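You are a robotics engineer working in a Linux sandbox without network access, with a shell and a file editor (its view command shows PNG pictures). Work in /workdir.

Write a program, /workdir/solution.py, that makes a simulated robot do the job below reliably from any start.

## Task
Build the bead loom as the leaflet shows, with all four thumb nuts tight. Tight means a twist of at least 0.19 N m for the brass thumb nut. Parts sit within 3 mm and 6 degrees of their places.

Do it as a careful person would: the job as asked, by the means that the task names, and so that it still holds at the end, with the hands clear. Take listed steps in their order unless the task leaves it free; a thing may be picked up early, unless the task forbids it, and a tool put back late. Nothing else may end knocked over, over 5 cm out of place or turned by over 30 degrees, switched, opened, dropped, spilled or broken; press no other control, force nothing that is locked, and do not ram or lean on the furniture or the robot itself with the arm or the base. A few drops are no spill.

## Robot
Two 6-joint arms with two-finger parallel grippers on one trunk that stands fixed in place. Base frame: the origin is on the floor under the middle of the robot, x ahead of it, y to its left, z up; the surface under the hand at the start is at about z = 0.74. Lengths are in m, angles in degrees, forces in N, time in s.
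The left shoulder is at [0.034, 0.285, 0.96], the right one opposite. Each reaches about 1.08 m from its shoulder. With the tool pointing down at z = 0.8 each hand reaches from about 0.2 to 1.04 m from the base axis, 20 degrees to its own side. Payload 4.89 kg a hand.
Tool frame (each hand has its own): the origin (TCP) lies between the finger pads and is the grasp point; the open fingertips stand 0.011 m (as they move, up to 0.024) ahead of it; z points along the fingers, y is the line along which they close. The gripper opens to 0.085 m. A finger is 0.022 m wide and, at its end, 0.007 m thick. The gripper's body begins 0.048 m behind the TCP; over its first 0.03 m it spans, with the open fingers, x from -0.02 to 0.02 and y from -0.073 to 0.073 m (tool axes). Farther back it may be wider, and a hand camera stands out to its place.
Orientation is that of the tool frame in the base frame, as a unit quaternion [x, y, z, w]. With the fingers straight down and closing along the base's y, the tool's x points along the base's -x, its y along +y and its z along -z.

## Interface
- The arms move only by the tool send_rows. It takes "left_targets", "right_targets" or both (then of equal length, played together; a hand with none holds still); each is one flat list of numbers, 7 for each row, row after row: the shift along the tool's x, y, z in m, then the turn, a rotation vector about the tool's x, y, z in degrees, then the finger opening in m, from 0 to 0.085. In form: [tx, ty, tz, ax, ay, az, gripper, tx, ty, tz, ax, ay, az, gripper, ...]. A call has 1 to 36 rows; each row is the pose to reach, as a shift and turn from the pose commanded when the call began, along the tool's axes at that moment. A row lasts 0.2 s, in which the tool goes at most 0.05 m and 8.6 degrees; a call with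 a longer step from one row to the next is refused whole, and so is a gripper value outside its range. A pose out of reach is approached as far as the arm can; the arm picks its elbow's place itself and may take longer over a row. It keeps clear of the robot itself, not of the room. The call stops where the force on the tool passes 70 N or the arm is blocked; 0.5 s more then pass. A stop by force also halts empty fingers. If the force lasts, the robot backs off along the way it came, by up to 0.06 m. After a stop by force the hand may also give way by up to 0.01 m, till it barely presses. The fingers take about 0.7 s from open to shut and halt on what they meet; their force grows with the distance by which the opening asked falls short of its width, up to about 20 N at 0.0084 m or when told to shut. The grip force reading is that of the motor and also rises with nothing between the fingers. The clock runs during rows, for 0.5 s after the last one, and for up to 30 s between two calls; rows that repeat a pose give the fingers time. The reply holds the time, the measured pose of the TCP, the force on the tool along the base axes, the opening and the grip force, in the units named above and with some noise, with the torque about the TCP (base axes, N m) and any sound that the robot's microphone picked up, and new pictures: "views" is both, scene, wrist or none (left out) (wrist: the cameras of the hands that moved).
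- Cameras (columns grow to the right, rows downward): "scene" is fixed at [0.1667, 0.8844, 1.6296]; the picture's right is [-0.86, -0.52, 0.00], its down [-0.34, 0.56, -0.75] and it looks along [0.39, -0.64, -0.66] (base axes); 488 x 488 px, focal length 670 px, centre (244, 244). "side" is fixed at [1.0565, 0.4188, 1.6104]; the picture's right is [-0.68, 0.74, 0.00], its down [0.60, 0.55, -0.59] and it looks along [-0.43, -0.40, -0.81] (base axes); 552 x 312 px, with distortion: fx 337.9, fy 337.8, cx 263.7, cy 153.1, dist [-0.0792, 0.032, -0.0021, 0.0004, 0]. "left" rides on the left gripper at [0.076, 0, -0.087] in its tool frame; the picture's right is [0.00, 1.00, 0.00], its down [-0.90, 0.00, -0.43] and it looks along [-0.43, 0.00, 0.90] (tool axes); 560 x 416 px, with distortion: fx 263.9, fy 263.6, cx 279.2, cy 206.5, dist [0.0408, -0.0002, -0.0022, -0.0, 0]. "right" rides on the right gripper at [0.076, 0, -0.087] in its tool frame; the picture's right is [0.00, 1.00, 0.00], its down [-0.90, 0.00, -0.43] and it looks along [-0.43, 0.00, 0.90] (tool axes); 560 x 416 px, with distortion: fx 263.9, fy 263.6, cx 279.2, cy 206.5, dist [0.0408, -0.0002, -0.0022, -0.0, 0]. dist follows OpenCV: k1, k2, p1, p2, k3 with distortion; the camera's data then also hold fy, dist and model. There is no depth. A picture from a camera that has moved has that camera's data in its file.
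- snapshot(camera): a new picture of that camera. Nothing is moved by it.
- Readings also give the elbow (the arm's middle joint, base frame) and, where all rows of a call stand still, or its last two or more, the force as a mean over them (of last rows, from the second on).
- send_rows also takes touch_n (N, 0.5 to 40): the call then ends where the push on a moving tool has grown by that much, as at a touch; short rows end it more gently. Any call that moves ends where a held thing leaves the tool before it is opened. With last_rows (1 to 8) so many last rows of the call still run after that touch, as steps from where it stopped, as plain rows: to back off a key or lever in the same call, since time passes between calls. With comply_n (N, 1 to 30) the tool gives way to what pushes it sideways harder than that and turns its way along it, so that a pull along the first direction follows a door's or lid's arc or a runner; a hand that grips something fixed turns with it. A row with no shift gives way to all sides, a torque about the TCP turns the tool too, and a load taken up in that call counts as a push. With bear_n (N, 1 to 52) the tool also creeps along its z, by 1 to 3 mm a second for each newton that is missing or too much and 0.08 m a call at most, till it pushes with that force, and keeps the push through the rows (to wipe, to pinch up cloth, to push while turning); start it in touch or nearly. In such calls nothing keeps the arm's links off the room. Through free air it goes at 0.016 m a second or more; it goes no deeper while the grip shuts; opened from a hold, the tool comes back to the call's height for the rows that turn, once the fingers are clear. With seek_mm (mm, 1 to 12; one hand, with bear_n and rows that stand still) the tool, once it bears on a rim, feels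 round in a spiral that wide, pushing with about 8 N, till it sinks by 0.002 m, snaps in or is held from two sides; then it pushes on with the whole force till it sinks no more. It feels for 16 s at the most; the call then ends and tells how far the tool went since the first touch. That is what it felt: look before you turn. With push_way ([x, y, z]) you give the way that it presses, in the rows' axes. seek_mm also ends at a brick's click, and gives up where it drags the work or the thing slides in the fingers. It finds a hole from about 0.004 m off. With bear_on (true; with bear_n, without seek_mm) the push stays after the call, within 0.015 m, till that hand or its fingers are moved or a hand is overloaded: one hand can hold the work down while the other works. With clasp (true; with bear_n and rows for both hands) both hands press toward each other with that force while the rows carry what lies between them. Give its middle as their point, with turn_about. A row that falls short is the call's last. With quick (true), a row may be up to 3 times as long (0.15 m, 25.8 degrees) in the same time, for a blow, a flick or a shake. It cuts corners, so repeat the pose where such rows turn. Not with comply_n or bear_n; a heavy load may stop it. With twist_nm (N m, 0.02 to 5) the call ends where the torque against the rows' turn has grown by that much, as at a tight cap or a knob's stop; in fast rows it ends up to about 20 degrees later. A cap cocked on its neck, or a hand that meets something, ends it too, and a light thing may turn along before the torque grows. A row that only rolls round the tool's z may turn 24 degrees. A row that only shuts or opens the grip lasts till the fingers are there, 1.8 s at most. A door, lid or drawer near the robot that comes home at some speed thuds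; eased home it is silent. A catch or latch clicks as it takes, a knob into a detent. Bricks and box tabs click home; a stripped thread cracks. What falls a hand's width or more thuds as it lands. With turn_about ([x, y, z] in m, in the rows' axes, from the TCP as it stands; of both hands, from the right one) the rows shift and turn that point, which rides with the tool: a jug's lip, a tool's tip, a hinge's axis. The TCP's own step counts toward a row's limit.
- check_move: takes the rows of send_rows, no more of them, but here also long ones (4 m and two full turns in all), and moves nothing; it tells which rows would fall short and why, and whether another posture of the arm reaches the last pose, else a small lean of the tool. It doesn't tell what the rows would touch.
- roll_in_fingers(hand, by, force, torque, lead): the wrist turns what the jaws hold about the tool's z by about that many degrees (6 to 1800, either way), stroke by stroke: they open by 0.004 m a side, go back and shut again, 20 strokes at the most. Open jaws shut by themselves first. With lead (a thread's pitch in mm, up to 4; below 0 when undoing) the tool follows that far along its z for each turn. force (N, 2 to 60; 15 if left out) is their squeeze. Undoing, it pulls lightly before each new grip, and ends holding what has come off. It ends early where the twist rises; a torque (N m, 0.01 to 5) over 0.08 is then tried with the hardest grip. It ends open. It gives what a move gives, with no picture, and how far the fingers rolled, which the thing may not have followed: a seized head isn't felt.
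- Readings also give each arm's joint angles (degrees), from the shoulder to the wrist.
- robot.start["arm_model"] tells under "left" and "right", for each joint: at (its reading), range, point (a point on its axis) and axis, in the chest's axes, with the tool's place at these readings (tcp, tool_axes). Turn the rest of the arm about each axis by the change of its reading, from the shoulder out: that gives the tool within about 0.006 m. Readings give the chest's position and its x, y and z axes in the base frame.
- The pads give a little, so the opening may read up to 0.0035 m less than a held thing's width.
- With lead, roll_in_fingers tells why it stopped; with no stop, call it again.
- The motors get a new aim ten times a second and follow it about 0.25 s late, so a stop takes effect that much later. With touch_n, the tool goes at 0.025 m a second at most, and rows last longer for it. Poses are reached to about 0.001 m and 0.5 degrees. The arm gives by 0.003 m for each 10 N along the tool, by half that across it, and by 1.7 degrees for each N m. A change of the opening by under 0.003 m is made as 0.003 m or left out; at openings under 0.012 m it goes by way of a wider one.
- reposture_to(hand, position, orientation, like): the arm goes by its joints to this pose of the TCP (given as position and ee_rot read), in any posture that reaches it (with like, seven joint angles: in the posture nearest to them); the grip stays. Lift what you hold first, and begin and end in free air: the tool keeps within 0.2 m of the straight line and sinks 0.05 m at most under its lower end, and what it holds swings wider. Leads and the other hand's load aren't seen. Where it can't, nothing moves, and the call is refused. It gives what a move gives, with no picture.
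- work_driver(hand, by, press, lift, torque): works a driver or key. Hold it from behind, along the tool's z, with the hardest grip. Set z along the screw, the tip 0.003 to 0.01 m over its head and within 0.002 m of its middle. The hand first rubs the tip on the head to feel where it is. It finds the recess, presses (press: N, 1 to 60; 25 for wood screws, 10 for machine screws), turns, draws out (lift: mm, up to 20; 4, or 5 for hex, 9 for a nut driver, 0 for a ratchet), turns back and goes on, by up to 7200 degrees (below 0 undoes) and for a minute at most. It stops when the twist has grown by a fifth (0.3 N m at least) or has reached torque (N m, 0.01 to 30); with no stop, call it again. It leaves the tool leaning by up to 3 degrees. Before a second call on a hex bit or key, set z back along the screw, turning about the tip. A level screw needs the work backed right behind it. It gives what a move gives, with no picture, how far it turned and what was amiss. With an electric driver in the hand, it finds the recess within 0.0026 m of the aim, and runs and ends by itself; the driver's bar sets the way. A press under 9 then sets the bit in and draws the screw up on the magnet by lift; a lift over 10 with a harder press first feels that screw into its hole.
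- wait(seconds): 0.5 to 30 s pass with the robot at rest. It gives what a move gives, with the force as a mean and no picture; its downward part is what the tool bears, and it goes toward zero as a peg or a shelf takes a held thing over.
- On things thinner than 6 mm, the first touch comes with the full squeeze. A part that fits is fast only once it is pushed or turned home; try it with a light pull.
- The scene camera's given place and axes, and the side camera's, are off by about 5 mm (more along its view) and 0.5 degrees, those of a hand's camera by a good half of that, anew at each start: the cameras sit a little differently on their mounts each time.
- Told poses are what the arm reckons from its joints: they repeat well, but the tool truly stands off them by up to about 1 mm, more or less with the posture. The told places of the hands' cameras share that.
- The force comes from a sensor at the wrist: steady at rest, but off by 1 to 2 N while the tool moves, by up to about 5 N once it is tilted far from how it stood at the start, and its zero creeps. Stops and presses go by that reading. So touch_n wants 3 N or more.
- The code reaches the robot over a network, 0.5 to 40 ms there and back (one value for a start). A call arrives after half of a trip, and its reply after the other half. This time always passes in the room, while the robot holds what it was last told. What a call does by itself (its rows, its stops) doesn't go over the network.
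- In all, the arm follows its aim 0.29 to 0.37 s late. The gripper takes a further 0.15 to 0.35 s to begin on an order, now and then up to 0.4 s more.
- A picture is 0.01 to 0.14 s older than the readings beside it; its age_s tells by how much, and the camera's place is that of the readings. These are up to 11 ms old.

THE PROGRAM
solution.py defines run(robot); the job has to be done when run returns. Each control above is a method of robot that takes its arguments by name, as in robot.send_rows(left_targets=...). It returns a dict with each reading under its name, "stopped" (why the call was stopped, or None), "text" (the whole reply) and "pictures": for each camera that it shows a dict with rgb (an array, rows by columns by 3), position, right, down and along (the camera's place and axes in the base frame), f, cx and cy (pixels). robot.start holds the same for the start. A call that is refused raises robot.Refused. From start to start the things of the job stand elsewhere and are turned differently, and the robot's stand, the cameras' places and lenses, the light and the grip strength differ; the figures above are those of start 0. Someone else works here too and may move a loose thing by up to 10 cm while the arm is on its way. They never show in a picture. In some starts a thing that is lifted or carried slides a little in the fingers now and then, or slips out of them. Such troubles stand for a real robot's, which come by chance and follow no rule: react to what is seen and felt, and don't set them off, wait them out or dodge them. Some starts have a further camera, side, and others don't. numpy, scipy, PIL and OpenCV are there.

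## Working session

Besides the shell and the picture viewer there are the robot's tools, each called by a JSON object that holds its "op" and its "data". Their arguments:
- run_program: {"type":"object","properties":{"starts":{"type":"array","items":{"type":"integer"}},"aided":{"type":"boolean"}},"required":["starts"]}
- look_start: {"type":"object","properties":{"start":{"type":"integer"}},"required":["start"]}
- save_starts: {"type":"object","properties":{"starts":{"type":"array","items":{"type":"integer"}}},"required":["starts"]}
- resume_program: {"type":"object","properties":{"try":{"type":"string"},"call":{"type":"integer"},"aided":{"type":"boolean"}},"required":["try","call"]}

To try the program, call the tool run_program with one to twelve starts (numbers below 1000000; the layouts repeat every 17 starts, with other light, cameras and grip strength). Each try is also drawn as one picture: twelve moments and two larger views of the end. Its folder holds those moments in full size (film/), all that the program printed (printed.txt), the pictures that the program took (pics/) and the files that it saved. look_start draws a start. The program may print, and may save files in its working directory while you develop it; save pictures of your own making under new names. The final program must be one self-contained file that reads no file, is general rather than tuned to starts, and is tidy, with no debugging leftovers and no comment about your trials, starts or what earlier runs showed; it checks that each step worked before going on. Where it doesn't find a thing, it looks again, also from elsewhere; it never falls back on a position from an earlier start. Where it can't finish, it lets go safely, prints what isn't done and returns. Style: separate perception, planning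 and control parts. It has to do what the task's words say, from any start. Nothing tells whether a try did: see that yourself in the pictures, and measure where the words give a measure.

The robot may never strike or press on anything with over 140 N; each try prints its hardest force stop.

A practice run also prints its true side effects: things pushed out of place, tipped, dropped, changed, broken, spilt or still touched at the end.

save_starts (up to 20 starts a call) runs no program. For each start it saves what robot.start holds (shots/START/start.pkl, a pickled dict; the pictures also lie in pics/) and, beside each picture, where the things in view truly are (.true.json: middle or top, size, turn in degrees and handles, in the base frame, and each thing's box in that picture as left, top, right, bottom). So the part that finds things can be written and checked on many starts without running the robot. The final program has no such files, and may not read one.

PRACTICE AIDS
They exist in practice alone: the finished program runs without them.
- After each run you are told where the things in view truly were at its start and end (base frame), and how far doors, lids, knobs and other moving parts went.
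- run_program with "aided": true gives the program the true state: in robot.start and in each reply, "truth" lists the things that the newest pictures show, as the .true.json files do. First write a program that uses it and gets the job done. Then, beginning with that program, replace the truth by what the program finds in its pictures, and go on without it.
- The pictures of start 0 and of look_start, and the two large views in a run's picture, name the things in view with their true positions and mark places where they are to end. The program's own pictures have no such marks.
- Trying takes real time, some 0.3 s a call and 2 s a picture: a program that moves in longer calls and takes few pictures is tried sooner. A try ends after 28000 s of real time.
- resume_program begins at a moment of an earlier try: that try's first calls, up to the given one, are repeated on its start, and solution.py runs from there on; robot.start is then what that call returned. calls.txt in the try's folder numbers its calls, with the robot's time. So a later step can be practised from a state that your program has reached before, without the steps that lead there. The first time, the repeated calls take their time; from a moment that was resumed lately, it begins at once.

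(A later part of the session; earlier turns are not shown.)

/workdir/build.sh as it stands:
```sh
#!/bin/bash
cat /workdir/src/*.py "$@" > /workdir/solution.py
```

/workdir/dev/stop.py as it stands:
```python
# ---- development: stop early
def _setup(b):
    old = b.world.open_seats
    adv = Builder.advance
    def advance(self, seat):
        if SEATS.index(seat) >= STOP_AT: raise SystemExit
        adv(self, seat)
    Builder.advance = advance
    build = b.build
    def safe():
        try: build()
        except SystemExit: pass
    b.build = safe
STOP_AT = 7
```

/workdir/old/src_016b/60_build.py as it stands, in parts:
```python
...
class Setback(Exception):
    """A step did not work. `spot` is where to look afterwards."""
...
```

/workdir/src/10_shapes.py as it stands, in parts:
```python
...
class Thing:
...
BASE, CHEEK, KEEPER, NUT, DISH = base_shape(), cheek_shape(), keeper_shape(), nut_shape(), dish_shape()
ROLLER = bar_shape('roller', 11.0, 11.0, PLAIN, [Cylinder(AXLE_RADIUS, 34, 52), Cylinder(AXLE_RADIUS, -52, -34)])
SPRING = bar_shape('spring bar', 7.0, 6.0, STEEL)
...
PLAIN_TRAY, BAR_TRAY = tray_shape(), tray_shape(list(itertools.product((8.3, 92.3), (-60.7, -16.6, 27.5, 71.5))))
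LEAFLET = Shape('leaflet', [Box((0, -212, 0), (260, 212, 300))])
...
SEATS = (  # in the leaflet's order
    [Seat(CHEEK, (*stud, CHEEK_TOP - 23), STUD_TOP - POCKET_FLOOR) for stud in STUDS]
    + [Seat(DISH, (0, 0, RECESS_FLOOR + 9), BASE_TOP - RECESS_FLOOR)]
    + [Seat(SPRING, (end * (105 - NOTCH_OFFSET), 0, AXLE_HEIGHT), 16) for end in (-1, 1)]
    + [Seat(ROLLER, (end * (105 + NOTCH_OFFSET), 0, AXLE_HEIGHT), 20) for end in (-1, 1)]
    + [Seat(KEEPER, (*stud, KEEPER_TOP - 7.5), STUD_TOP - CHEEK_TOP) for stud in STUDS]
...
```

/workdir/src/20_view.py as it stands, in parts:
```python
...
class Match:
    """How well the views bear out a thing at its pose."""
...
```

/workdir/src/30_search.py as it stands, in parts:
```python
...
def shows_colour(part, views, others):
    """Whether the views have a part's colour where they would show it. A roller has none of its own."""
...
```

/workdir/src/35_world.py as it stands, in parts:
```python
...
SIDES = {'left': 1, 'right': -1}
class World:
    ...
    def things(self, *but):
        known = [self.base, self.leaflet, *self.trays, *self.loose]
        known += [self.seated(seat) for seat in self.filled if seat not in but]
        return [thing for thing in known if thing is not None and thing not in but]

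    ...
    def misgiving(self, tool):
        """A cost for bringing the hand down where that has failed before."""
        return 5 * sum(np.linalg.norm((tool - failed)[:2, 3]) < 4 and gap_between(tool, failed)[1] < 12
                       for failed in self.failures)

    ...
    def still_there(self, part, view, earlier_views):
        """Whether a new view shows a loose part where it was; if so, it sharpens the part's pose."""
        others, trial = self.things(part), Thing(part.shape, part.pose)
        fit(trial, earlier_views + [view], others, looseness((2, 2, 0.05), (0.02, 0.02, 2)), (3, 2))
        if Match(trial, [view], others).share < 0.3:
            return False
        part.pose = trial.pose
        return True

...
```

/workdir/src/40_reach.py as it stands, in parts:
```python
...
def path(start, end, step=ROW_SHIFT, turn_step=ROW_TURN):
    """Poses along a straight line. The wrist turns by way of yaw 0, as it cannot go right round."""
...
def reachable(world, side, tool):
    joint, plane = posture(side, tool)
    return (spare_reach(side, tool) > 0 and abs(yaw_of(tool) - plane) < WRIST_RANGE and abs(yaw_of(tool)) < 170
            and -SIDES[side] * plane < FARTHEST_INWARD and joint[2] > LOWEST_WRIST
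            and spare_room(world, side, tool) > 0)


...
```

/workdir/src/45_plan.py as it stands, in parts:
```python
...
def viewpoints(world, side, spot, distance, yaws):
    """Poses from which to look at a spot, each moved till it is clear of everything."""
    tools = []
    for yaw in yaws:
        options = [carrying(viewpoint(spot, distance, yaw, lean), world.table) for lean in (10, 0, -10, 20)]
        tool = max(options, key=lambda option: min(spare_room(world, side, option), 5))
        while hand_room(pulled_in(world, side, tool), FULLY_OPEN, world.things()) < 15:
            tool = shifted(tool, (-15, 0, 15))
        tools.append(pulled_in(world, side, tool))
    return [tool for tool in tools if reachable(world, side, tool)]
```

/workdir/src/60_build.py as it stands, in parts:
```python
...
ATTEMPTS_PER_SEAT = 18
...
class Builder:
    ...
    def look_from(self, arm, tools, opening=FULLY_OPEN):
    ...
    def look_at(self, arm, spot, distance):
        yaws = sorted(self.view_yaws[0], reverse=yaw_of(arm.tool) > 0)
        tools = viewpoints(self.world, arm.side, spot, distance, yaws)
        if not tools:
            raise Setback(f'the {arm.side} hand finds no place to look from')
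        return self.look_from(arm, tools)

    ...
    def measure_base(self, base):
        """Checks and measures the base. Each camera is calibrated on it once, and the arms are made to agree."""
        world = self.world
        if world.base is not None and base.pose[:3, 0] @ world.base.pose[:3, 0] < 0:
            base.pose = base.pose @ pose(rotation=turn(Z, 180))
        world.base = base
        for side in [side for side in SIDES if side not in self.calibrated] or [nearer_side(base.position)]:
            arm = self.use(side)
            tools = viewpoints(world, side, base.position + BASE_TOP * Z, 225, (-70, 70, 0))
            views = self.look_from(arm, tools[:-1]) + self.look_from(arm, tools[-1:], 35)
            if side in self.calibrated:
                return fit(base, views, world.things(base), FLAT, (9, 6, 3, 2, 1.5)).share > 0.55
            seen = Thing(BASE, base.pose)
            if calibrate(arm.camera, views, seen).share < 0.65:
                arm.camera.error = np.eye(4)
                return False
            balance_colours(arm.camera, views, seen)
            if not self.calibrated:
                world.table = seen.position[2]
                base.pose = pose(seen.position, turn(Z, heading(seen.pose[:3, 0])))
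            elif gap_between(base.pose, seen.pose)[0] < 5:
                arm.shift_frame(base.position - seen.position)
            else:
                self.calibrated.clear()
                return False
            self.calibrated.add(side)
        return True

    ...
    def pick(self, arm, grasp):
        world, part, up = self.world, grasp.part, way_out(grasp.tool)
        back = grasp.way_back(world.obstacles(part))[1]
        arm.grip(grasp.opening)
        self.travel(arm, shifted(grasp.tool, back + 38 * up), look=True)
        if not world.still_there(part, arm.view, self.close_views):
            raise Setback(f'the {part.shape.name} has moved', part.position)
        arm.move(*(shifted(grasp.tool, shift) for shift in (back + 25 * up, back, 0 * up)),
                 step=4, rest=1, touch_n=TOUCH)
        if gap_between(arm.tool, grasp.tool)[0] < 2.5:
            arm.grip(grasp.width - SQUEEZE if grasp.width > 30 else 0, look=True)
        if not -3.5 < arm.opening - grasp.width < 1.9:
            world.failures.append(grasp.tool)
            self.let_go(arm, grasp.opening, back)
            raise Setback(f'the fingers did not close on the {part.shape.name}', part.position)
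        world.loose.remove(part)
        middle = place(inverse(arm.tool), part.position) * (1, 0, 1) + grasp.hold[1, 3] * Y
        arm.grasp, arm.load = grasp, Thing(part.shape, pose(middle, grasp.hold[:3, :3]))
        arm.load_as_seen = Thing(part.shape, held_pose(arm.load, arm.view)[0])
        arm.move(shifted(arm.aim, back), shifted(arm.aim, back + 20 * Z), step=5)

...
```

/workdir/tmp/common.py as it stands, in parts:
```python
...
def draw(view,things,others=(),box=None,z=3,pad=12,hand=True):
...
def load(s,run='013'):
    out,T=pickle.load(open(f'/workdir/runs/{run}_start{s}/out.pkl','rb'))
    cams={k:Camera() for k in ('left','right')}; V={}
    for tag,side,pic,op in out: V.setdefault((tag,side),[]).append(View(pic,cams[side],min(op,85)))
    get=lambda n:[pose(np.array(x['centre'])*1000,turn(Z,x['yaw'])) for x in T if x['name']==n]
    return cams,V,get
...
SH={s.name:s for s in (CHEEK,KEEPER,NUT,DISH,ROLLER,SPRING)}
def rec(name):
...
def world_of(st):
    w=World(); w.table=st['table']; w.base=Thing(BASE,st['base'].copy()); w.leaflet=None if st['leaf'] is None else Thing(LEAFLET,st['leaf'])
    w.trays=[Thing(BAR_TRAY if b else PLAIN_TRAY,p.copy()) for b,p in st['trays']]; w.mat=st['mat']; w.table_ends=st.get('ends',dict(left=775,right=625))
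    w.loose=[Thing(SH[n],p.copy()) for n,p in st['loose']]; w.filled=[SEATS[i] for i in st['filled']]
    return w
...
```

{"op": "resume_program", "data": {"try": "019_start24", "call": 192, "aided": true}}

```text
start 24: the program ran to its end; ended at 2911 s after 887 calls; force stops 0; side effects: none; picture: runs/022_start24/film.png
truly, at the start (base frame, m): loom base middle [0.757, -0.06, 0.783], turned -79.0 degrees; loom cheek middle [0.637, 0.196, 0.769], turned -92.0 degrees; axle keeper middle [0.64, 0.29, 0.753], turned -92.0 degrees; loom cheek middle [0.695, 0.194, 0.769], turned -92.0 degrees; axle keeper middle [0.698, 0.288, 0.753], turned -92.0 degrees; loom cheek middle [0.753, 0.192, 0.769], turned -92.0 degrees; axle keeper middle [0.756, 0.286, 0.753], turned -92.0 degrees; loom cheek middle [0.811, 0.191, 0.769], turned -92.0 degrees; axle keeper middle [0.814, 0.285, 0.753], turned -92.0 degrees; warp roller middle [0.771, -0.294, 0.759], turned 126.0 degrees; spring bar middle [0.753, -0.346, 0.762], turned -92.0 degrees; warp roller middle [0.751, -0.39, 0.762], turned -92.0 degrees; spring bar middle [0.787, -0.51, 0.747], turned 108.0 degrees; bead dish middle [0.634, -0.424, 0.755], turned -2.0 degrees; brass thumb nut middle [0.615, -0.303, 0.753], turned 88.0 degrees; brass thumb nut middle [0.625, -0.486, 0.748], turned -151.0 degrees
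truly, at the end (base frame, m): loom base middle [0.757, -0.06, 0.783], turned -79.0 degrees; loom cheek middle [0.738, -0.17, 0.782], turned -79.0 degrees; axle keeper middle [0.64, 0.29, 0.753], turned -92.0 degrees; loom cheek middle [0.816, -0.154, 0.782], turned -79.0 degrees; axle keeper middle [0.698, 0.288, 0.753], turned -92.0 degrees; loom cheek middle [0.775, 0.051, 0.782], turned -78.0 degrees; axle keeper middle [0.756, 0.286, 0.753], turned -92.0 degrees; loom cheek middle [0.697, 0.036, 0.782], turned -79.0 degrees; axle keeper middle [0.814, 0.285, 0.753], turned -92.0 degrees; warp roller middle [0.771, -0.294, 0.759], turned 126.0 degrees; spring bar middle [0.763, -0.227, 0.747], turned -81.0 degrees; warp roller middle [0.751, -0.39, 0.762], turned -92.0 degrees; spring bar middle [0.774, -0.144, 0.796], turned 102.0 degrees; bead dish middle [0.756, -0.06, 0.768], turned -79.0 degrees; brass thumb nut middle [0.615, -0.303, 0.753], turned 88.0 degrees; brass thumb nut middle [0.625, -0.486, 0.748], turned -151.0 degrees
Trying again: the left hand did not arrive.
Trying again: the left hand did not arrive.
Trying again: the base is not to be seen.
Trying again: the left hand did not arrive.
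Trying again: the left hand did not arrive.
Trying again: the left hand did not arrive.
Trying again: the base is not to be seen.
Trying again: the left hand did not arrive.
Trying again: the base is not to be seen.
Trying again: the left hand did not arrive.
Trying again: the left hand did not arrive.
Trying again: the base is not to be seen.
Trying again: the left hand did not arrive.
Trying again: the left hand did not arrive.
Trying again: the left hand did not arrive.
Trying again: the left hand did not arrive.
Trying again: the left hand did not arrive.
Trying again: the base is not to be seen.
```

```bash
cd /workdir; head -12 runs/022_start24/log.txt | cut -c1-200; head -5 runs/021_start26/log.txt | cut -c1-200; cat src/30_search.py | sed -n 1,147p
```

```text
[  744 #50] SETBACK the left hand did not arrive [ 473.4 -273.1  900.1]
[  872 #99] SETBACK the left hand did not arrive [ 474.8 -272.   900.9]
[ 1007 #151] SETBACK the base is not to be seen None
[ 1117 #195] SETBACK the left hand did not arrive [ 473.4 -272.6  900. ]
[ 1244 #244] SETBACK the left hand did not arrive [ 474.  -272.4  900.3]
[ 1370 #293] SETBACK the left hand did not arrive [ 473.1 -273.2  900.3]
[ 1506 #345] SETBACK the base is not to be seen None
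[ 1638 #396] SETBACK the left hand did not arrive [ 472.6 -273.   899.7]
[ 1774 #448] SETBACK the base is not to be seen None
[ 1903 #499] SETBACK the left hand did not arrive [ 474.5 -272.7  900.2]
[ 2033 #548] SETBACK the left hand did not arrive [ 474.3 -272.3  901. ]
[ 2170 #600] SETBACK the base is not to be seen None
[  897 #53] SETBACK the base is not to be seen None
[ 1040 #107] SETBACK the base is not to be seen None
[ 1184 #161] SETBACK the base is not to be seen None
[ 1326 #215] SETBACK the base is not to be seen None
[ 1470 #269] SETBACK the base is not to be seen None


# ============================================================================ perception: finding things

TABLE_GUESS = 740.0
WORK_AREA = ((340, -720), (1000, 720))
EDGE_BINS = 12


class Grid:
    """A box of space cut into cells, and what some views show at each cell."""

    def __init__(self, views, low, high, step):
        self.views, self.low, self.step = views, np.array(low, float), step
        axes = [np.arange(a, b + step / 2, step) for a, b in zip(low, high)]
        points = np.stack(np.meshgrid(*axes, indexing='ij'), -1)
        self.pixels = [np.array([view.project(slab).astype(np.float32) for slab in points]) for view in views]
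        self.seen = [sample(view.clear, pixels) for view, pixels in zip(views, self.pixels)]
        self.witnesses = sum(self.seen)

    def material(self, name, explained=()):
        """How much each cell looks like a material, leaving out what the views show of some known things."""
        total = witnesses = 0
        for view, pixels in zip(self.views, self.pixels):
            usable = view.clear * view.beside(explained)
            total, witnesses = total + sample(view.material(name) * usable, pixels), witnesses + sample(usable, pixels)
        return total / np.maximum(witnesses, 1.5 if explained else 1.0)

    def edge_directions(self):
        """For a flat grid: how clearly an edge runs near each cell, for each direction of its normal."""
        total = np.zeros(self.witnesses.shape[:2] + (EDGE_BINS,), np.float32)
        for view, pixels, seen in zip(self.views, self.pixels, self.seen):
            flat = sample(view.smooth, pixels[:, :, 0])
            slope_x, slope_y = np.gradient(flat, axis=(0, 1))
            usable = cv2.erode(seen[:, :, 0], np.ones((5, 5), np.uint8))
            for k in range(EDGE_BINS):
                cos, sin = math.cos(k * np.pi / EDGE_BINS), math.sin(k * np.pi / EDGE_BINS)
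                across = np.linalg.norm(cos * slope_x + sin * slope_y, axis=2)
                along = np.linalg.norm(sin * slope_x - cos * slope_y, axis=2)
                total[..., k] += cv2.dilate(ramp(across - 2.5 * along, 1, 12) * usable, np.ones((3, 3), np.uint8))
        return total / np.maximum(self.witnesses, 1)


def best_matches(evidence, templates, count, apart):
    """Slides templates over evidence[x, y, layer] and returns the best (score, cell, template index).

    A template is (cell offsets, weights, the layers that its middle may take). Of these, the low ones are favoured.
    """
    margin = max(np.abs(offsets).max() for offsets, _, _ in templates)
    padded = np.pad(evidence.astype(np.float32).transpose(2, 0, 1), margin)
    width, depth = evidence.shape[:2]
    best, which, layer = np.full((width, depth), -1.0), np.zeros((width, depth), int), np.zeros((width, depth), int)
    for index, (offsets, weights, layers) in enumerate(templates):
        score = np.zeros((len(layers), width, depth), np.float32)
        score -= 0.015 * np.clip(np.arange(len(layers)) - 2, 0, 5)[:, None, None]
        for (x, y, z), weight in zip(offsets + margin, np.float32(weights)):
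            score += weight * padded[z + layers[0]:z + layers[-1] + 1, x:x + width, y:y + depth]
        better = score.max(0) > best
        best[better], which[better], layer[better] = score.max(0)[better], index, score.argmax(0)[better] + layers[0]
    peaks = np.argwhere((best == ndimage.maximum_filter(best, 2 * apart + 1)) & (best > 0))
    found = [(best[x, y], np.array([x, y, layer[x, y]]), which[x, y]) for x, y in peaks]
    return sorted(found, key=lambda match: -match[0])[:count]


def thinned(rows, count):
    return rows[np.random.default_rng(0).permutation(len(rows))[:count]]


def flat_candidates(shape, height, views, table, count):
    """Likely poses of a large level thing, from its edges at a height above the table."""
    grid = Grid(views, (*WORK_AREA[0], table + height), (*WORK_AREA[1], table + height), 2.0)
    evidence = cv2.GaussianBlur(grid.edge_directions(), (0, 0), 1.0)[::2, ::2]
    rows = thinned(shape.fixed_edges, 90)
    yaws, templates = np.arange(0, 180, 2.5), []
    for yaw in yaws:
        points, tangents = rows[:, :3] @ turn(Z, yaw).T, rows[:, 3:6] @ turn(Z, yaw).T
        bins = np.round((np.arctan2(tangents[:, 1], tangents[:, 0]) / np.pi + 0.5) * EDGE_BINS) % EDGE_BINS
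        templates.append((np.c_[np.round(points[:, :2] / 4), bins].astype(int), np.full(len(rows), 1 / len(rows)), [0]))
    return [(score, Thing(shape, pose((*(grid.low[:2] + 4 * cell[:2]), table), turn(Z, yaws[index]))))
            for score, cell, index in best_matches(evidence, templates, count, 10)]


def find_leaflet(views, table):
    """The leaning leaflet, as a white sheet with no white in front of it or beside it."""
    grid = Grid(views, (500, -600, table), (1250, 600, table + 260), 10.0)
    along = np.linspace(-195, 195, 14)
    sheet = [(0, y, z) for y in along for z in (12, 40, 90)]
    round_it = [(-15, y, 8) for y in along] * 2 + [(0, y, z) for y in (-230, 230) for z in (5, 15, 25, 35)] * 2
    weights = np.r_[np.full(len(sheet), 1 / len(sheet)), np.full(len(round_it), -1 / len(round_it))]
    rotations = [turn(Z, yaw) @ turn(Y, LEAFLET_LEAN) for yaw in range(-45, 46, 3)]
    templates = [(np.round(np.array(sheet + round_it) @ rotation.T / 10).astype(int), weights, [0])
                 for rotation in rotations]
    for score, cell, index in best_matches(grid.material('paper') - 0.5 * (grid.witnesses > 0), templates, 1, 5):
        if score > 0.5:
            return Thing(LEAFLET, pose(grid.low + 10 * cell, rotations[index]))
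    return None


def resting_rotations(shape):
    """The ways in which a part may lie, as far as a coarse look tells them apart."""
    if shape is NUT:
        return [np.eye(3)] + [turn(Z, yaw) @ turn(X, 90) for yaw in range(0, 180, 30)]
    if shape in BARS:
        return [turn(Z, yaw) @ turn(X, 90 + pitch) for yaw in range(0, 180, 6) for pitch in (0, -9, 9, -18, 18)]
    rolls = (0, 90) if shape in (CHEEK, DISH) else (0,)
    return [turn(Z, yaw) @ turn(X, roll) for yaw in np.arange(0, 180, 7.5) for roll in rolls]


def look_alikes(shape):
    """Changes of a part's pose that change its outline little."""
    if shape in BARS:
        return [pose(shift * Z) for shift in (0, -5, 5)] + [pose(rotation=turn(X, pitch)) for pitch in (-8, 8, -16, 16)]
    if shape is NUT:
        turns = [np.eye(3), turn(X, 180)] + [turn(Z, yaw) @ turn(X, 35) for yaw in range(0, 360, 60)]
    else:
        turns = [turn(Y if shape is CHEEK else X, angle) for angle in (0, 180, 90, -90)[:2 if shape is DISH else 4]]
    return [pose(rotation=rotation) for rotation in turns]


@functools.cache
def part_templates(shape, step, highest):
    """For each resting rotation: cells that show the part's colour, and cells round it that don't."""
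    templates, reach = [], math.ceil((shape.radius + 8) / step)
    cells = np.stack(np.meshgrid(*[np.arange(-reach, reach + 1)] * 3), -1).reshape(-1, 3)
    for rotation in resting_rotations(shape):
        heights = shape.corners @ rotation[2]
        near = cells[(cells[:, 2] * step >= heights.min()) & (cells[:, 2] * step <= heights.max())]
        near = near[shape.distance(near * step @ rotation) < 12]
        distance = np.min([solid.distance(near * step @ rotation) for solid in shape.coloured], axis=0)
        inside = thinned(near[distance < -0.5], 40)
        beside = (near[:, 2] >= np.median(inside[:, 2])) & (near[:, 2] <= inside[:, 2].max())
        outside = thinned(near[beside & (distance > 3) & (distance < (30 if shape is ROLLER else 8))], 40)
        weights = np.r_[np.full(len(inside), 1 / len(inside)), np.full(len(outside), -1 / len(outside))]
        layers = range(round(-heights.min() / step), round((highest - heights.min()) / step) + 1)
        templates.append((np.vstack([inside, outside]), weights, layers))
    return templates


def part_candidates(grid, shape, highest, known):
    """Likely poses of a kind of part whose underside is at most so high above the grid's floor."""
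    rotations = resting_rotations(shape)
    explained = [thing for thing in known if thing.shape is LEAFLET or thing.shape.material == shape.material]
    matches = best_matches(grid.material(shape.material, explained), part_templates(shape, grid.step, highest), 24, 3)
    return [(score, Thing(shape, pose(grid.low + grid.step * cell, rotations[index])))
            for score, cell, index in matches if score > 0.4]
```

```bash
cd /workdir
python - <<'E'
def rep(a,b):
    global s
    assert s.count(a)==1,(a,s.count(a)); s=s.replace(a,b)
p='src/45_plan.py'; s=open(p).read()
rep("    return [tool for tool in tools if reachable(world, side, tool)]","    return [tool for tool in tools if reachable(world, side, tool) and not world.misgiving(tool)]")
open(p,'w').write(s)
p='src/60_build.py'; s=open(p).read()
rep("""            views = self.look_from(arm, tools[:-1])""","""            if not tools:
                return False
            views = self.look_from(arm, tools[:-1])""")
open(p,'w').write(s)
E
cat > dev/load.py <<'E'
# ---- development: take the state of an earlier run, stop early
STOP_AT, SOURCES = 7, {739: ('019_start26', 237), 615: ('019_start24', 192)}
def _setup(b):
    name, call = SOURCES[min(SOURCES, key=lambda t: abs(t - b.robot.start['time_s']))]
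    f = open(f'/workdir/runs/{name}/rec.pkl', 'rb'); SH = {s.name: s for s in (CHEEK, KEEPER, NUT, DISH, ROLLER, SPRING)}
    while True:
        tag, n, vs, T, k = pickle.load(f)
        if n > call: break
        for side, p, op, err, bias, cast in vs:
            c = b.arms[side].camera; c.error, c.bias, c.cast = err, bias, cast
        st = k.get('after') or k.get('state') or st
        if tag == 'seated' and n == call: st['filled'].append(k['seat'])
    w = b.world; w.table = st['table']; w.base = Thing(BASE, st['base']); w.leaflet = Thing(LEAFLET, st['leaf'])
    w.trays = [Thing(BAR_TRAY if x else PLAIN_TRAY, p) for x, p in st['trays']]; w.mat, w.table_ends = st['mat'], st['ends']
    w.loose = [Thing(SH[n], p) for n, p in st['loose']]; w.filled = [SEATS[i] for i in st['filled']]
    b.calibrated, b.surveyed = set(SIDES), True
    global ATTEMPTS_PER_SEAT; ATTEMPTS_PER_SEAT = 7
    adv = Builder.advance
    def advance(self, seat):
        if SEATS.index(seat) >= STOP_AT: raise SystemExit
        adv(self, seat)
    Builder.advance = advance
    build = b.build
    def safe():
        try: build()
        except SystemExit: pass
    b.build = safe
E
./build.sh dev/log.py dev/load.py
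```

```text
(no output)
```

{"op": "resume_program", "data": {"try": "019_start26", "call": 237, "aided": true}}

```text
start 26: the program ran to its end; ended at 1277 s after 97 calls; force stops 0; side effects: none; picture: runs/023_start26/film.png
truly, at the start (base frame, m): loom base middle [0.541, -0.058, 0.783], turned -71.0 degrees; loom cheek middle [0.457, 0.197, 0.769], turned -89.0 degrees; axle keeper middle [0.456, 0.291, 0.753], turned -89.0 degrees; loom cheek middle [0.515, 0.198, 0.769], turned -89.0 degrees; axle keeper middle [0.514, 0.292, 0.753], turned -89.0 degrees; loom cheek middle [0.573, 0.198, 0.769], turned -89.0 degrees; axle keeper middle [0.572, 0.292, 0.753], turned -89.0 degrees; loom cheek middle [0.631, 0.199, 0.769], turned -89.0 degrees; axle keeper middle [0.63, 0.293, 0.753], turned -89.0 degrees; warp roller middle [0.61, -0.298, 0.762], turned -90.0 degrees; spring bar middle [0.61, -0.342, 0.762], turned -90.0 degrees; warp roller middle [0.61, -0.386, 0.762], turned -90.0 degrees; spring bar middle [0.61, -0.508, 0.747], turned 61.0 degrees; bead dish middle [0.506, -0.421, 0.755], turned -4.0 degrees; brass thumb nut middle [0.47, -0.305, 0.753], turned 90.0 degrees; brass thumb nut middle [0.47, -0.35, 0.753], turned 90.0 degrees
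truly, at the end (base frame, m): loom base middle [0.541, -0.058, 0.783], turned -71.0 degrees; loom cheek middle [0.47, 0.028, 0.782], turned -72.0 degrees; axle keeper middle [0.456, 0.291, 0.753], turned -89.0 degrees; loom cheek middle [0.537, -0.171, 0.782], turned -71.0 degrees; axle keeper middle [0.514, 0.292, 0.753], turned -89.0 degrees; loom cheek middle [0.545, 0.054, 0.782], turned -72.0 degrees; axle keeper middle [0.572, 0.292, 0.753], turned -89.0 degrees; loom cheek middle [0.613, -0.145, 0.782], turned -71.0 degrees; axle keeper middle [0.63, 0.293, 0.753], turned -89.0 degrees; warp roller middle [0.61, -0.298, 0.762], turned -90.0 degrees; spring bar middle [0.569, -0.14, 0.796], turned -71.0 degrees; warp roller middle [0.61, -0.386, 0.762], turned -90.0 degrees; spring bar middle [0.581, -0.226, 0.747], turned -90.0 degrees; bead dish middle [0.542, -0.058, 0.768], turned -71.0 degrees; brass thumb nut middle [0.47, -0.305, 0.753], turned 90.0 degrees; brass thumb nut middle [0.47, -0.35, 0.753], turned 90.0 degrees
Trying again: the spring bar has moved.
Trying again: the spring bar has moved.
Trying again: the spring bar has moved.
Trying again: the spring bar has moved.
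Trying again: the spring bar has moved.
```

```bash
cd /workdir; cut -c1-220 runs/023_start26/log.txt | head -60
```

```text
[  773 #3]  inspect [ 580.1 -257.7] 120 missing [] 14s
[  773 #3] PLAN 6 ROLL right cost 23.9 start [-0.   3.  29.3] way [-0. 20.  0.] at [ 580.7 -256.9  745.9] truth-est [-0.7 -0.1  1.1] yaw 90.0 tilt 173
[  797 #4]    . [-187.8   25.8  132.8] yaw 100.0 F [1.  0.1 0.2] Tz 0.04 w 12.0 
[  802 #5]    . [-195.8   26.4  129.4] yaw -66.2 F [ 1.1 -0.2  0.2] Tz 0.01 w 12.0 
[  803 #6]    . [-197.7   25.9  129.4] yaw -89.8 F [0.8 0.2 0. ] Tz 0.01 w 12.0 
[  808 #7]    . [-197.1   26.7   48.4] yaw -89.8 F [0.9 0.4 0.3] Tz 0.01 w 12.0 
[  810 #8]    . [-198.3   26.4   38.2] yaw -89.8 F [ 0.5 -0.1  5.6] Tz 0.01 w 12.0 
[  812 #9]    . [-177.7   19.    38.1] yaw -89.8 F [-2.   0.2 10.3] Tz -0.05 w 12.0 
[  814 #10]    . [-178.4   19.7   54.7] yaw -89.8 F [ 0.6 -0.3  0. ] Tz -0.01 w 12.0 
[  834 #15]  inspect [ 580.7 -256.9] 120 missing [] 12s
[  834 #15] PLAN 6 ROLL right cost 21.2 start [18.  -5.  29.3] way [-0. 36.  0.] at [ 580.8 -245.4  745.8] truth-est [-0.8  0.4  1.2] yaw -90.0 tilt 79
[  855 #16]    . [-187.2   25.7  132.9] yaw 100.1 F [0.5 0.7 0.3] Tz 0.02 w 12.0 
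[  860 #17]    . [-198.3   10.3  128.9] yaw -66.2 F [0.7 0.3 0.4] Tz 0.02 w 12.0 
[  862 #18]    . [-200.     7.5  128.8] yaw -90.2 F [0.1 0.3 0.1] Tz 0.0 w 12.0 
[  866 #19]    . [-199.7    7.8   48.1] yaw -90.1 F [1.1 0.7 0.2] Tz 0.01 w 12.0 
[  868 #20]    . [-200.7    8.4   38.1] yaw -90.1 F [-0.3 -0.6  5.7] Tz 0.01 w 12.0 
[  872 #21]    . [-164.8   -4.5   37.6] yaw -89.7 F [0.9 2.3 8.5] Tz -0.03 w 12.0 
[  874 #22]    . [-165.6   -4.2   54.7] yaw -89.7 F [ 0.6  0.2 -0.6] Tz 0.0 w 12.0 
[  894 #27]  inspect [ 580.8 -245.4] 120 missing [] 13s
[  894 #27] PLAN 6 spring bar right seat cost 7.8 lean 0 w 14 open 18 yaw 0 tilt 0->0 endlean 0 at [ 581.9 -226.3  745.9] truth-est [-0.9  0.3  1.1] yaw -90.0 tilt 79
[  915 #30]  hover False [0. 0. 0.] 0.22
[  915 #30] SETBACK the spring bar has moved [ 581.9 -226.3  745.9]
[  929 #35]  inspect [ 581.9 -226.3] 210 missing [] 28s
[  966 #38]  inspect [ 581.5 -225.8] 120 missing [] 5s
[  966 #38] PLAN 6 spring bar right seat cost 8.2 lean 0 w 14 open 18 yaw 0 tilt 0->0 endlean 0 at [ 581.5 -226.2  745.8] truth-est [-0.5  0.2  1.2] yaw -90.0 tilt 79
[  981 #41]  hover False [0. 0. 0.] 0.27
[  981 #41] SETBACK the spring bar has moved [ 581.5 -226.2  745.8]
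[  996 #46]  inspect [ 581.5 -226.2] 210 missing [] 25s
[ 1030 #49]  inspect [ 582.2 -226.2] 120 missing [] 5s
[ 1030 #49] PLAN 6 spring bar right seat cost 7.7 lean 0 w 14 open 18 yaw -0 tilt 0->0 endlean 0 at [ 581.6 -226.4  745.9] truth-est [-0.6  0.4  1.1] yaw -90.0 tilt 79
[ 1045 #52]  hover False [0. 0. 0.] 0.23
[ 1045 #52] SETBACK the spring bar has moved [ 581.6 -226.4  745.9]
[ 1093 #70]  inspect [ 561.  -369.1] 210 missing [] 30s | nut [ 534.5 -484.8  745.8] tilt 33
[ 1137 #74]  inspect [547. 245.] 210 missing [] 4s
[ 1137 #74] survey [541.9 -58.4 738.9] 108.7 bias [ 0.1 -0.1 -1.1] trays 2 ends 830.0 725.0 missing []
[ 1157 #78]  inspect [ 581.6 -226.4] 210 missing [] 26s
[ 1192 #81]  inspect [ 582.2 -226. ] 120 missing [] 5s
[ 1192 #81] PLAN 6 spring bar right seat cost 8.4 lean 0 w 14 open 18 yaw 0 tilt 0->0 endlean 0 at [ 581.3 -226.1  745.9] truth-est [-0.3  0.1  1.1] yaw -90.0 tilt 79
[ 1207 #84]  hover False [0. 0. 0.] 0.23
[ 1207 #84] SETBACK the spring bar has moved [ 581.3 -226.1  745.9]
[ 1221 #89]  inspect [ 581.3 -226.1] 210 missing [] 28s
[ 1258 #92]  inspect [ 581.5 -226.2] 120 missing [] 6s
[ 1258 #92] PLAN 6 spring bar right seat cost 7.8 lean 0 w 14 open 18 yaw 0 tilt 0->0 endlean 0 at [ 581.8 -226.2  745.9] truth-est [-0.8  0.2  1.1] yaw -90.0 tilt 79
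[ 1273 #95]  hover False [0. 0. 0.] 0.24
[ 1273 #95] SETBACK the spring bar has moved [ 581.8 -226.2  745.9]
[ 1277 #97] END 6 real 505s cpu 247s mem 296MB
```

```bash
cd /workdir && cat > tmp/v3.py <<'E'
exec(open('/workdir/tmp/common.py').read())
ims=[]
for tag,n,V,T,k in rec('023_start26'):
    if tag=='hover' and n in (30,41):
        w=world_of(k['state']); p=Thing(SH[k['part'][0]],k['part'][1]); q=min(w.loose,key=lambda o:np.linalg.norm(o.position-p.position))
        m=Match(p,V,w.things(q)); print(n,m.share,m.shown,m.evidence)
        ims.append(draw(V[0],[p],w.things(q),box=(180,130,380,330),z=3))
cv2.imwrite('tmp/m.png',np.hstack(ims))
E
OMP_NUM_THREADS=1 python tmp/v3.py; sed -n '/^class Edges/,/^def fit/p' src/20_view.py
```

```text
30 0.2242259555696775 73.0 -9.18150524341354
41 0.27475232450254106 73.0 -5.4930803113145
class Edges:
    """The edge samples of a thing that a view should show, and where it does show them."""

    def __init__(self, thing, view, blockers):
        eye = place(inverse(thing.pose), view.eye)
        rows = thing.shape.edges(eye)
        sight = unit(eye - rows[:, :3])
        facing = np.c_[(sight * rows[:, 6:9]).sum(1), (sight * rows[:, 9:12]).sum(1)]
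        points = place(thing.pose, rows[:, :3])
        keep = (facing.max(1) > 0.03) & (np.abs((sight * rows[:, 3:6]).sum(1)) < 0.93)
        keep &= view.inside(view.project(points)) & ((rows[:, 12] != STEEL) | (facing.min(1) < 0.03))
        keep[keep] = ~hidden(points[keep], view.eye, [thing] + blockers)
        rows, points, outer = rows[keep], points[keep], facing[keep].min(1) < 0.03
        pixels = view.project(points)
        along = unit(view.project(points + 0.1 * rows[:, 3:6] @ thing.pose[:3, :3].T) - pixels)
        keep = ~crowded(pixels, along, rows[:, :3], rows[:, 3:6], outer) if len(rows) else np.zeros(0, bool)
        rows, self.view, self.along, self.pixels = rows[keep], view, along[keep], pixels[keep]
        self.local, self.kind = rows[:, :3], rows[:, 12:]
        self.plain = np.where(outer[keep] | (rows[:, 12] == HOLLOW), 1.0, 0.3)
        self.normal = np.c_[-self.along[:, 1], self.along[:, 0]]
        away = rows[:, 9:12] + (self.kind == STEEL) * rows[:, 6:9]
        away = view.project(place(thing.pose, self.local + 0.1 * away)) - self.pixels
        self.falling = -np.sign((away * self.normal).sum(1, keepdims=True))

    def measure(self, reach):
        """Finds the likeliest step of colour across each sample, within a reach in pixels."""
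        steps = np.arange(-reach - 0.5, reach + 0.6, 0.25)
        line = self.pixels[:, None] + steps[None, :, None] * self.normal[:, None]
        slope = sum(sample(image, line + side * self.along[:, None]) * self.normal[:, None, k:k + 1]
                    for side in (-1, 0, 1) for k, image in enumerate(self.view.slopes)) / 3
        strength = np.linalg.norm(slope[..., :3], axis=2)
        strength *= np.where((self.kind == HOLLOW) & (self.falling * slope[..., :3].sum(2) < 0), 0.3, 1)
        strength = np.where(self.kind == STEEL, self.falling * slope[..., 3], strength)
        strength = ndimage.gaussian_filter1d(strength, 1.6, axis=1)
        middle = strength[:, 1:-1]
        peaks = (middle > np.maximum(strength[:, :-2], 0)) & (middle >= strength[:, 2:])
        score = peaks * middle * np.exp(-0.5 * (steps[1:-1] / (0.7 * reach)) ** 2)
        row, best = np.arange(len(score)), score.argmax(1) + 1
        before, peak, after = (strength[row, best + k] for k in (-1, 0, 1))
        self.offset = steps[best] + 0.125 * (before - after) / np.minimum(before - 2 * peak + after, -1e-6)
        self.weight = ramp(peak, 3, 14) * peaks[row, best - 1]
        self.found = self.pixels + self.offset[:, None] * self.normal
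        return self

    def misfit(self, where):
        """Residuals in pixels at a pose, the points, and how the residuals grow as the points move."""
        points = place(where, self.local)
        pixels = self.view.project(points)
        gradient = np.stack([((self.view.project(points + 0.01 * axis) - pixels) * self.normal).sum(1) / 0.01
                             for axis in (X, Y, Z)], 1)
        return ((pixels - self.found) * self.normal).sum(1), points, gradient

    def agreement(self):
        return self.weight * np.exp(-0.5 * (self.offset / np.where(self.kind[:, 0] == STEEL, 1.5, 0.8)) ** 2)


def motion_rows(points, gradient, frame):
    """How residuals grow as their points shift along and turn about the axes of a frame."""
    return np.c_[gradient @ frame[:3, :3], np.cross(points - frame[:3, 3], gradient) @ frame[:3, :3]]


def robust_weights(residual, weight, reach):
    return weight / (1 + (residual / max(0.45, reach / 4)) ** 2) / 0.6 ** 2


def looseness(shift, degrees):
    """Spreads of a pose: along, then about, the axes of the frame that a fit is given."""
    return np.r_[np.broadcast_to(shift, 3), np.radians(np.broadcast_to(degrees, 3))]


FLAT = looseness((10, 10, 0.05), (0.02, 0.02, 20))
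UPRIGHT = looseness(10, (0.02, 0.02, 20))
FREE = looseness(10, 20)
BETWEEN_PADS = looseness((0.2, 0.2, 4), (0.2, 10, 0.3))


def fit(thing, views, others=(), spread=FLAT, reaches=(5, 3, 2, 1.5), axes=None):
```

View /workdir/tmp/m.png

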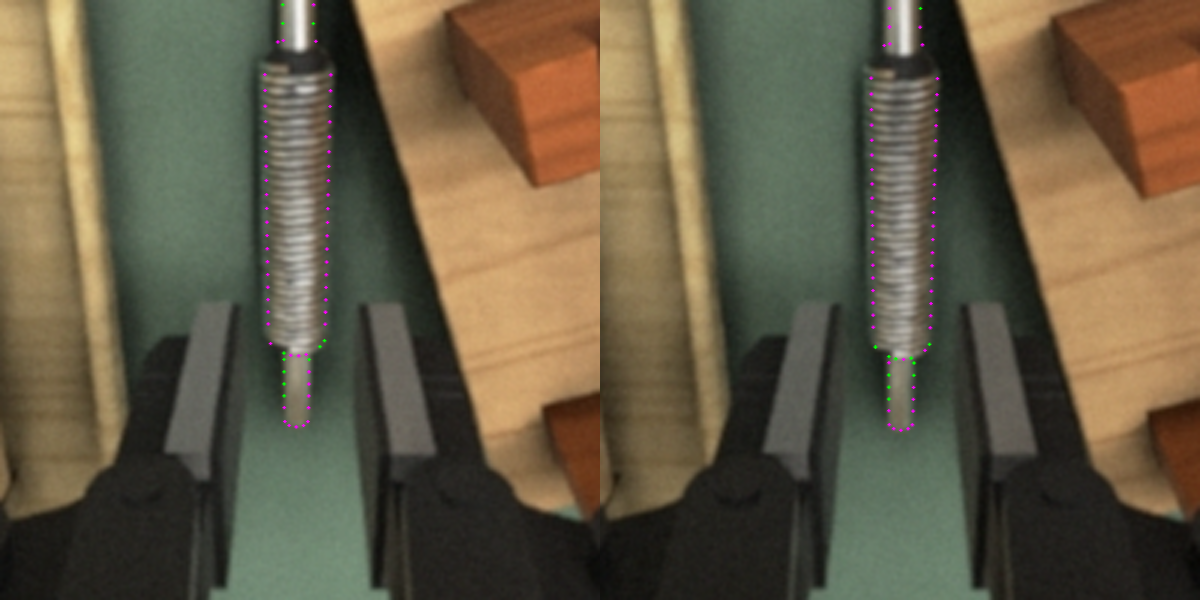

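```bash
cd /workdir && sed -n '159,272p' src/30_search.py; cat > tmp/v4.py <<'E'
exec(open('/workdir/tmp/common.py').read())
import os,re
for run in sorted(os.listdir('runs')):
    if not re.match(r'0(16|17|18|19|20|23)_',run) or not os.path.exists(f'runs/{run}/rec.pkl'): continue
    txt=open(f'runs/{run}/log.txt').read()
    if 'hover False' not in txt: continue
    for tag,n,V,T,k in rec(run):
        if tag=='hover' and not k['ok']:
            w=world_of(k['state']); p=Thing(SH[k['part'][0]],k['part'][1]); q=min(w.loose,key=lambda o:np.linalg.norm(o.position-p.position))
            d=min(np.linalg.norm(np.array(t['centre'])*1000-p.position) for t in T if t['name'].split()[-1]==p.shape.name.split()[-1] or t['name']==p.shape.name)
            print(run,n,p.shape.name,f'share {Match(p,V,w.things(q)).share:.2f} colour',shows_colour(p,V,w.things(q)),f'true dist {d:.1f}',flush=True)
E
OMP_NUM_THREADS=1 timeout 560 python tmp/v4.py
```

```text
def overlap(thing, others, depth=2.5):
    """The share of a thing that would lie deeper than this inside others."""
    points = place(thing.pose, core_points(thing.shape))
    return max([(other.distance(points) < -depth).mean() for other in others], default=0.0)


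def sunk(part, others):
    """How deep the part's corners would lie inside others."""
    return -clearance(place(part.pose, part.shape.corners), others, 0)


def lowered(part, others):
    """The pose, moved down as far as the part stays free of others, or up till it is."""
    heights = np.arange(-19.5, 9, 1.5)
    free = [overlap(Thing(part.shape, lifted(part.pose, height)), others, -0.5) < 0.03 for height in heights]
    return lifted(part.pose, heights[np.argmax(free)] if any(free) else 0)


def drop_height(part, others, slack=3.5):
    """How far the part would sink before it rests on something; below zero where it sits a little too deep."""
    shells = [place(part.pose, solid.shell) for solid in part.shape.solids]
    undersides = np.vstack([shell[shell[:, 2] < shell[:, 2].min() + 0.5] for shell in shells])
    least = np.inf
    for other in others:
        if np.linalg.norm((other.position - part.position)[:2]) < other.shape.radius + part.shape.radius:
            starts = place(inverse(other.pose), undersides + slack * Z)
            for solid in other.shape.solids:
                enter, leave = solid.span(starts, -other.pose[2:3, :3])
                least = enter[(enter > 0) & (leave > enter)].min(initial=least)
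    return least - slack


@functools.cache
def core_points(shape):
    return thinned(shape.filling(3.0), 150)


def shows_colour(part, views, others):
    """Whether the views have a part's colour where they would show it. A roller has none of its own."""
    points, values = place(part.pose, core_points(part.shape)), []
    for view in views:
        pixels = view.project(points[~hidden(points, view.eye, [view.hand, *others])])
        values += list(sample(view.material(part.shape.material), pixels))
    return part.shape is ROLLER or sum(values) > 0.3 * len(values)


def levelled(part):
    """The nearest pose in which the part lies level."""
    axes = part.pose[:3, :3].T
    if part.shape in BARS or part.shape is NUT and abs(axes[2, 2]) < 0.5:
        tilted, straight = axes[2], axes[2] * (1, 1, 0)
    else:
        tilted = axes[2 if part.shape is NUT else np.abs(axes[:, 2]).argmax()]
        straight = Z * np.sign(tilted[2])
    return pose(part.position, align(tilted, straight) @ axes.T)


def spun_level(part):
    """The same pose; a round part that does not stand upright is spun so that its x is level."""
    axis = part.pose[:3, 2]
    if part.shape not in (NUT, *BARS) or abs(axis[2]) > 0.9999:
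        return part.pose
    across = unit(np.cross(Z, axis))
    return pose(part.position, np.c_[across, np.cross(axis, across), axis])


def settled(guess, views, others):
    """The part fitted in the attitude that the views bear out best; level, upright and resting where in doubt."""
    starts = [Thing(guess.shape, guess.pose @ change) for change in look_alikes(guess.shape)]
    trials = []
    for start in [guess.pose] + [lowered(start, others) for start in starts]:
        free = Thing(guess.shape, start)
        trials.append((fit(free, views, others, FREE), free, 1.0))
        level = Thing(guess.shape, levelled(free))
        if gap_between(level.pose, free.pose)[1] < 15:
            trials.append((fit(level, views, others, UPRIGHT, (2, 1.5)), level, 1.1))
            drop = drop_height(level, others)
            if abs(drop) < 3:
                rested = Thing(guess.shape, lifted(level.pose, -drop))
                trials.append((fit(rested, views, others, FLAT, (2, 1.5)), rested, 1.3))

    def merit(trial):
        match, part, favour = trial
        part.pose = spun_level(part)
        favour *= (1.1 if part.tilt < 45 else 1) * (1 - 0.25 * ramp(drop_height(part, others), 2, 4))
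        favour *= 1 if part.shape in BARS else 1 - 0.7 * ramp(sunk(part, others), 2, 4)
        return match.evidence * favour * (1 - overlap(part, others, 1.5))

    return max(trials, key=merit)[:2]


def detect_parts(views, spot, radius, table, wanted, known, expected, highest):
    """Loose parts round a spot: at most wanted[shape] of each kind, none of them inside a known thing.

    Where parts are expected is tried first. Guesses that take up the same room compete.
    """
    grid = Grid(views, (*(spot[:2] - radius), table), (*(spot[:2] + radius), table + highest + 48), 3.0)
    found = []
    for shape, count in wanted.items():
        shares, merits = {}, {}
        guesses = [(0.6, part) for part in expected if part.shape is shape]
        for score, guess in guesses + part_candidates(grid, shape, highest, known + found):
            rivals = [part for part in merits if overlap(guess, [part]) > 0.1]
            if any(shares[rival] > 0.65 for rival in rivals):
                continue
            others = known + found + [part for part in merits if part not in rivals]
            match, part = settled(guess, views, others)
            if (match.share > max([0.4 if shape is SPRING else 0.5] + [shares[rival] for rival in rivals])
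                    and score + match.share > 1.1 and overlap(part, others) < 0.15 and sunk(part, others) < 6
                    and gap_between(guess.pose, part.pose)[0] < 22):
                merits = {other: merit for other, merit in merits.items() if other not in rivals}
                shares[part], merits[part] = match.share, score + 2 * match.share
        found += sorted(merits, key=merits.get, reverse=True)[:count]
    return found
016_start25 302 keeper share 0.04 colour False true dist 76.2
016_start32 291 keeper share 0.07 colour False true dist 58.3
017_start1 183 dish share 0.04 colour False true dist 83.3
017_start2 224 keeper share 0.08 colour False true dist 57.9
017_start3 193 cheek share 0.02 colour False true dist 63.7
017_start7 409 nut share 0.27 colour True true dist 10.3
017_start7 711 nut share 0.10 colour True true dist 114.0
017_start9 114 cheek share 0.00 colour False true dist 67.4
018_start0 302 keeper share 0.06 colour False true dist 54.8
018_start11 135 dish share 0.15 colour True true dist 30.1
018_start5 538 nut share 0.11 colour False true dist 168.3
018_start8 116 dish share 0.04 colour True true dist 30.0
019_start18 297 keeper share 0.00 colour False true dist 50.5
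019_start23 196 dish share 0.10 colour True true dist 1.0
019_start27 115 cheek share 0.00 colour False true dist 86.3
019_start32 220 keeper share 0.01 colour False true dist 58.1
020_start0 36 spring bar share 0.00 colour False true dist 100.1
023_start26 30 spring bar share 0.22 colour True true dist 1.4
023_start26 41 spring bar share 0.27 colour True true dist 1.3
023_start26 52 spring bar share 0.23 colour True true dist 1.3
023_start26 84 spring bar share 0.23 colour True true dist 1.1
023_start26 95 spring bar share 0.24 colour True true dist 1.4
```

```bash
cd /workdir && python - <<'E'
def rep(a,b):
    global s
    assert s.count(a)==1,(a,s.count(a)); s=s.replace(a,b)
p='src/35_world.py'; s=open(p).read()
rep("if Match(trial, [view], others).share < 0.3:","if Match(trial, [view], others).share < (0.18 if shows_colour(trial, [view], others) else 0.3):")
open(p,'w').write(s)
p='src/60_build.py'; s=open(p).read()
rep("""self.close_views):
            raise Setback(f'the {part.shape.name} has moved'""","""self.close_views):
            world.failures.append(grasp.tool)
            raise Setback(f'the {part.shape.name} has moved'""")
open(p,'w').write(s)
E
./build.sh dev/log.py dev/load.py
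```

```text
(no output)
```

{"op": "resume_program", "data": {"try": "019_start24", "call": 192, "aided": true}}

```text
start 24: the program ran to its end; ended at 732 s after 34 calls; force stops 0; side effects: none; picture: runs/024_start24/film.png
truly, at the start (base frame, m): loom base middle [0.757, -0.06, 0.783], turned -79.0 degrees; loom cheek middle [0.637, 0.196, 0.769], turned -92.0 degrees; axle keeper middle [0.64, 0.29, 0.753], turned -92.0 degrees; loom cheek middle [0.695, 0.194, 0.769], turned -92.0 degrees; axle keeper middle [0.698, 0.288, 0.753], turned -92.0 degrees; loom cheek middle [0.753, 0.192, 0.769], turned -92.0 degrees; axle keeper middle [0.756, 0.286, 0.753], turned -92.0 degrees; loom cheek middle [0.811, 0.191, 0.769], turned -92.0 degrees; axle keeper middle [0.814, 0.285, 0.753], turned -92.0 degrees; warp roller middle [0.771, -0.294, 0.759], turned 126.0 degrees; spring bar middle [0.753, -0.346, 0.762], turned -92.0 degrees; warp roller middle [0.751, -0.39, 0.762], turned -92.0 degrees; spring bar middle [0.787, -0.51, 0.747], turned 108.0 degrees; bead dish middle [0.634, -0.424, 0.755], turned -2.0 degrees; brass thumb nut middle [0.615, -0.303, 0.753], turned 88.0 degrees; brass thumb nut middle [0.625, -0.486, 0.748], turned -151.0 degrees
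truly, at the end (base frame, m): loom base middle [0.757, -0.06, 0.783], turned -79.0 degrees; loom cheek middle [0.738, -0.17, 0.782], turned -79.0 degrees; axle keeper middle [0.64, 0.29, 0.753], turned -92.0 degrees; loom cheek middle [0.816, -0.154, 0.782], turned -79.0 degrees; axle keeper middle [0.698, 0.288, 0.753], turned -92.0 degrees; loom cheek middle [0.775, 0.051, 0.782], turned -78.0 degrees; axle keeper middle [0.756, 0.286, 0.753], turned -92.0 degrees; loom cheek middle [0.697, 0.036, 0.782], turned -79.0 degrees; axle keeper middle [0.814, 0.285, 0.753], turned -92.0 degrees; warp roller middle [0.771, -0.294, 0.759], turned 126.0 degrees; spring bar middle [0.739, 0.025, 0.796], turned -79.0 degrees; warp roller middle [0.751, -0.39, 0.762], turned -92.0 degrees; spring bar middle [0.774, -0.144, 0.796], turned 102.0 degrees; bead dish middle [0.756, -0.06, 0.768], turned -79.0 degrees; brass thumb nut middle [0.615, -0.303, 0.753], turned 88.0 degrees; brass thumb nut middle [0.625, -0.486, 0.748], turned -151.0 degrees
```

{"op": "resume_program", "data": {"try": "019_start26", "call": 237, "aided": true}}

```text
start 26: the program ran to its end; ended at 1002 s after 63 calls; force stops 0; side effects: none; picture: runs/025_start26/film.png
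truly, at the start (base frame, m): loom base middle [0.541, -0.058, 0.783], turned -71.0 degrees; loom cheek middle [0.457, 0.197, 0.769], turned -89.0 degrees; axle keeper middle [0.456, 0.291, 0.753], turned -89.0 degrees; loom cheek middle [0.515, 0.198, 0.769], turned -89.0 degrees; axle keeper middle [0.514, 0.292, 0.753], turned -89.0 degrees; loom cheek middle [0.573, 0.198, 0.769], turned -89.0 degrees; axle keeper middle [0.572, 0.292, 0.753], turned -89.0 degrees; loom cheek middle [0.631, 0.199, 0.769], turned -89.0 degrees; axle keeper middle [0.63, 0.293, 0.753], turned -89.0 degrees; warp roller middle [0.61, -0.298, 0.762], turned -90.0 degrees; spring bar middle [0.61, -0.342, 0.762], turned -90.0 degrees; warp roller middle [0.61, -0.386, 0.762], turned -90.0 degrees; spring bar middle [0.61, -0.508, 0.747], turned 61.0 degrees; bead dish middle [0.506, -0.421, 0.755], turned -4.0 degrees; brass thumb nut middle [0.47, -0.305, 0.753], turned 90.0 degrees; brass thumb nut middle [0.47, -0.35, 0.753], turned 90.0 degrees
truly, at the end (base frame, m): loom base middle [0.541, -0.058, 0.783], turned -71.0 degrees; loom cheek middle [0.47, 0.028, 0.782], turned -71.0 degrees; axle keeper middle [0.456, 0.291, 0.753], turned -89.0 degrees; loom cheek middle [0.537, -0.171, 0.782], turned -71.0 degrees; axle keeper middle [0.514, 0.292, 0.753], turned -89.0 degrees; loom cheek middle [0.545, 0.054, 0.782], turned -72.0 degrees; axle keeper middle [0.572, 0.292, 0.753], turned -89.0 degrees; loom cheek middle [0.613, -0.145, 0.782], turned -71.0 degrees; axle keeper middle [0.63, 0.293, 0.753], turned -89.0 degrees; warp roller middle [0.61, -0.298, 0.762], turned -90.0 degrees; spring bar middle [0.569, -0.14, 0.796], turned -71.0 degrees; warp roller middle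 [0.61, -0.386, 0.762], turned -90.0 degrees; spring bar middle [0.514, 0.023, 0.796], turned 109.0 degrees; bead dish middle [0.542, -0.058, 0.768], turned -71.0 degrees; brass thumb nut middle [0.47, -0.305, 0.753], turned 90.0 degrees; brass thumb nut middle [0.47, -0.35, 0.753], turned 90.0 degrees
Trying again: the spring bar slipped.
```

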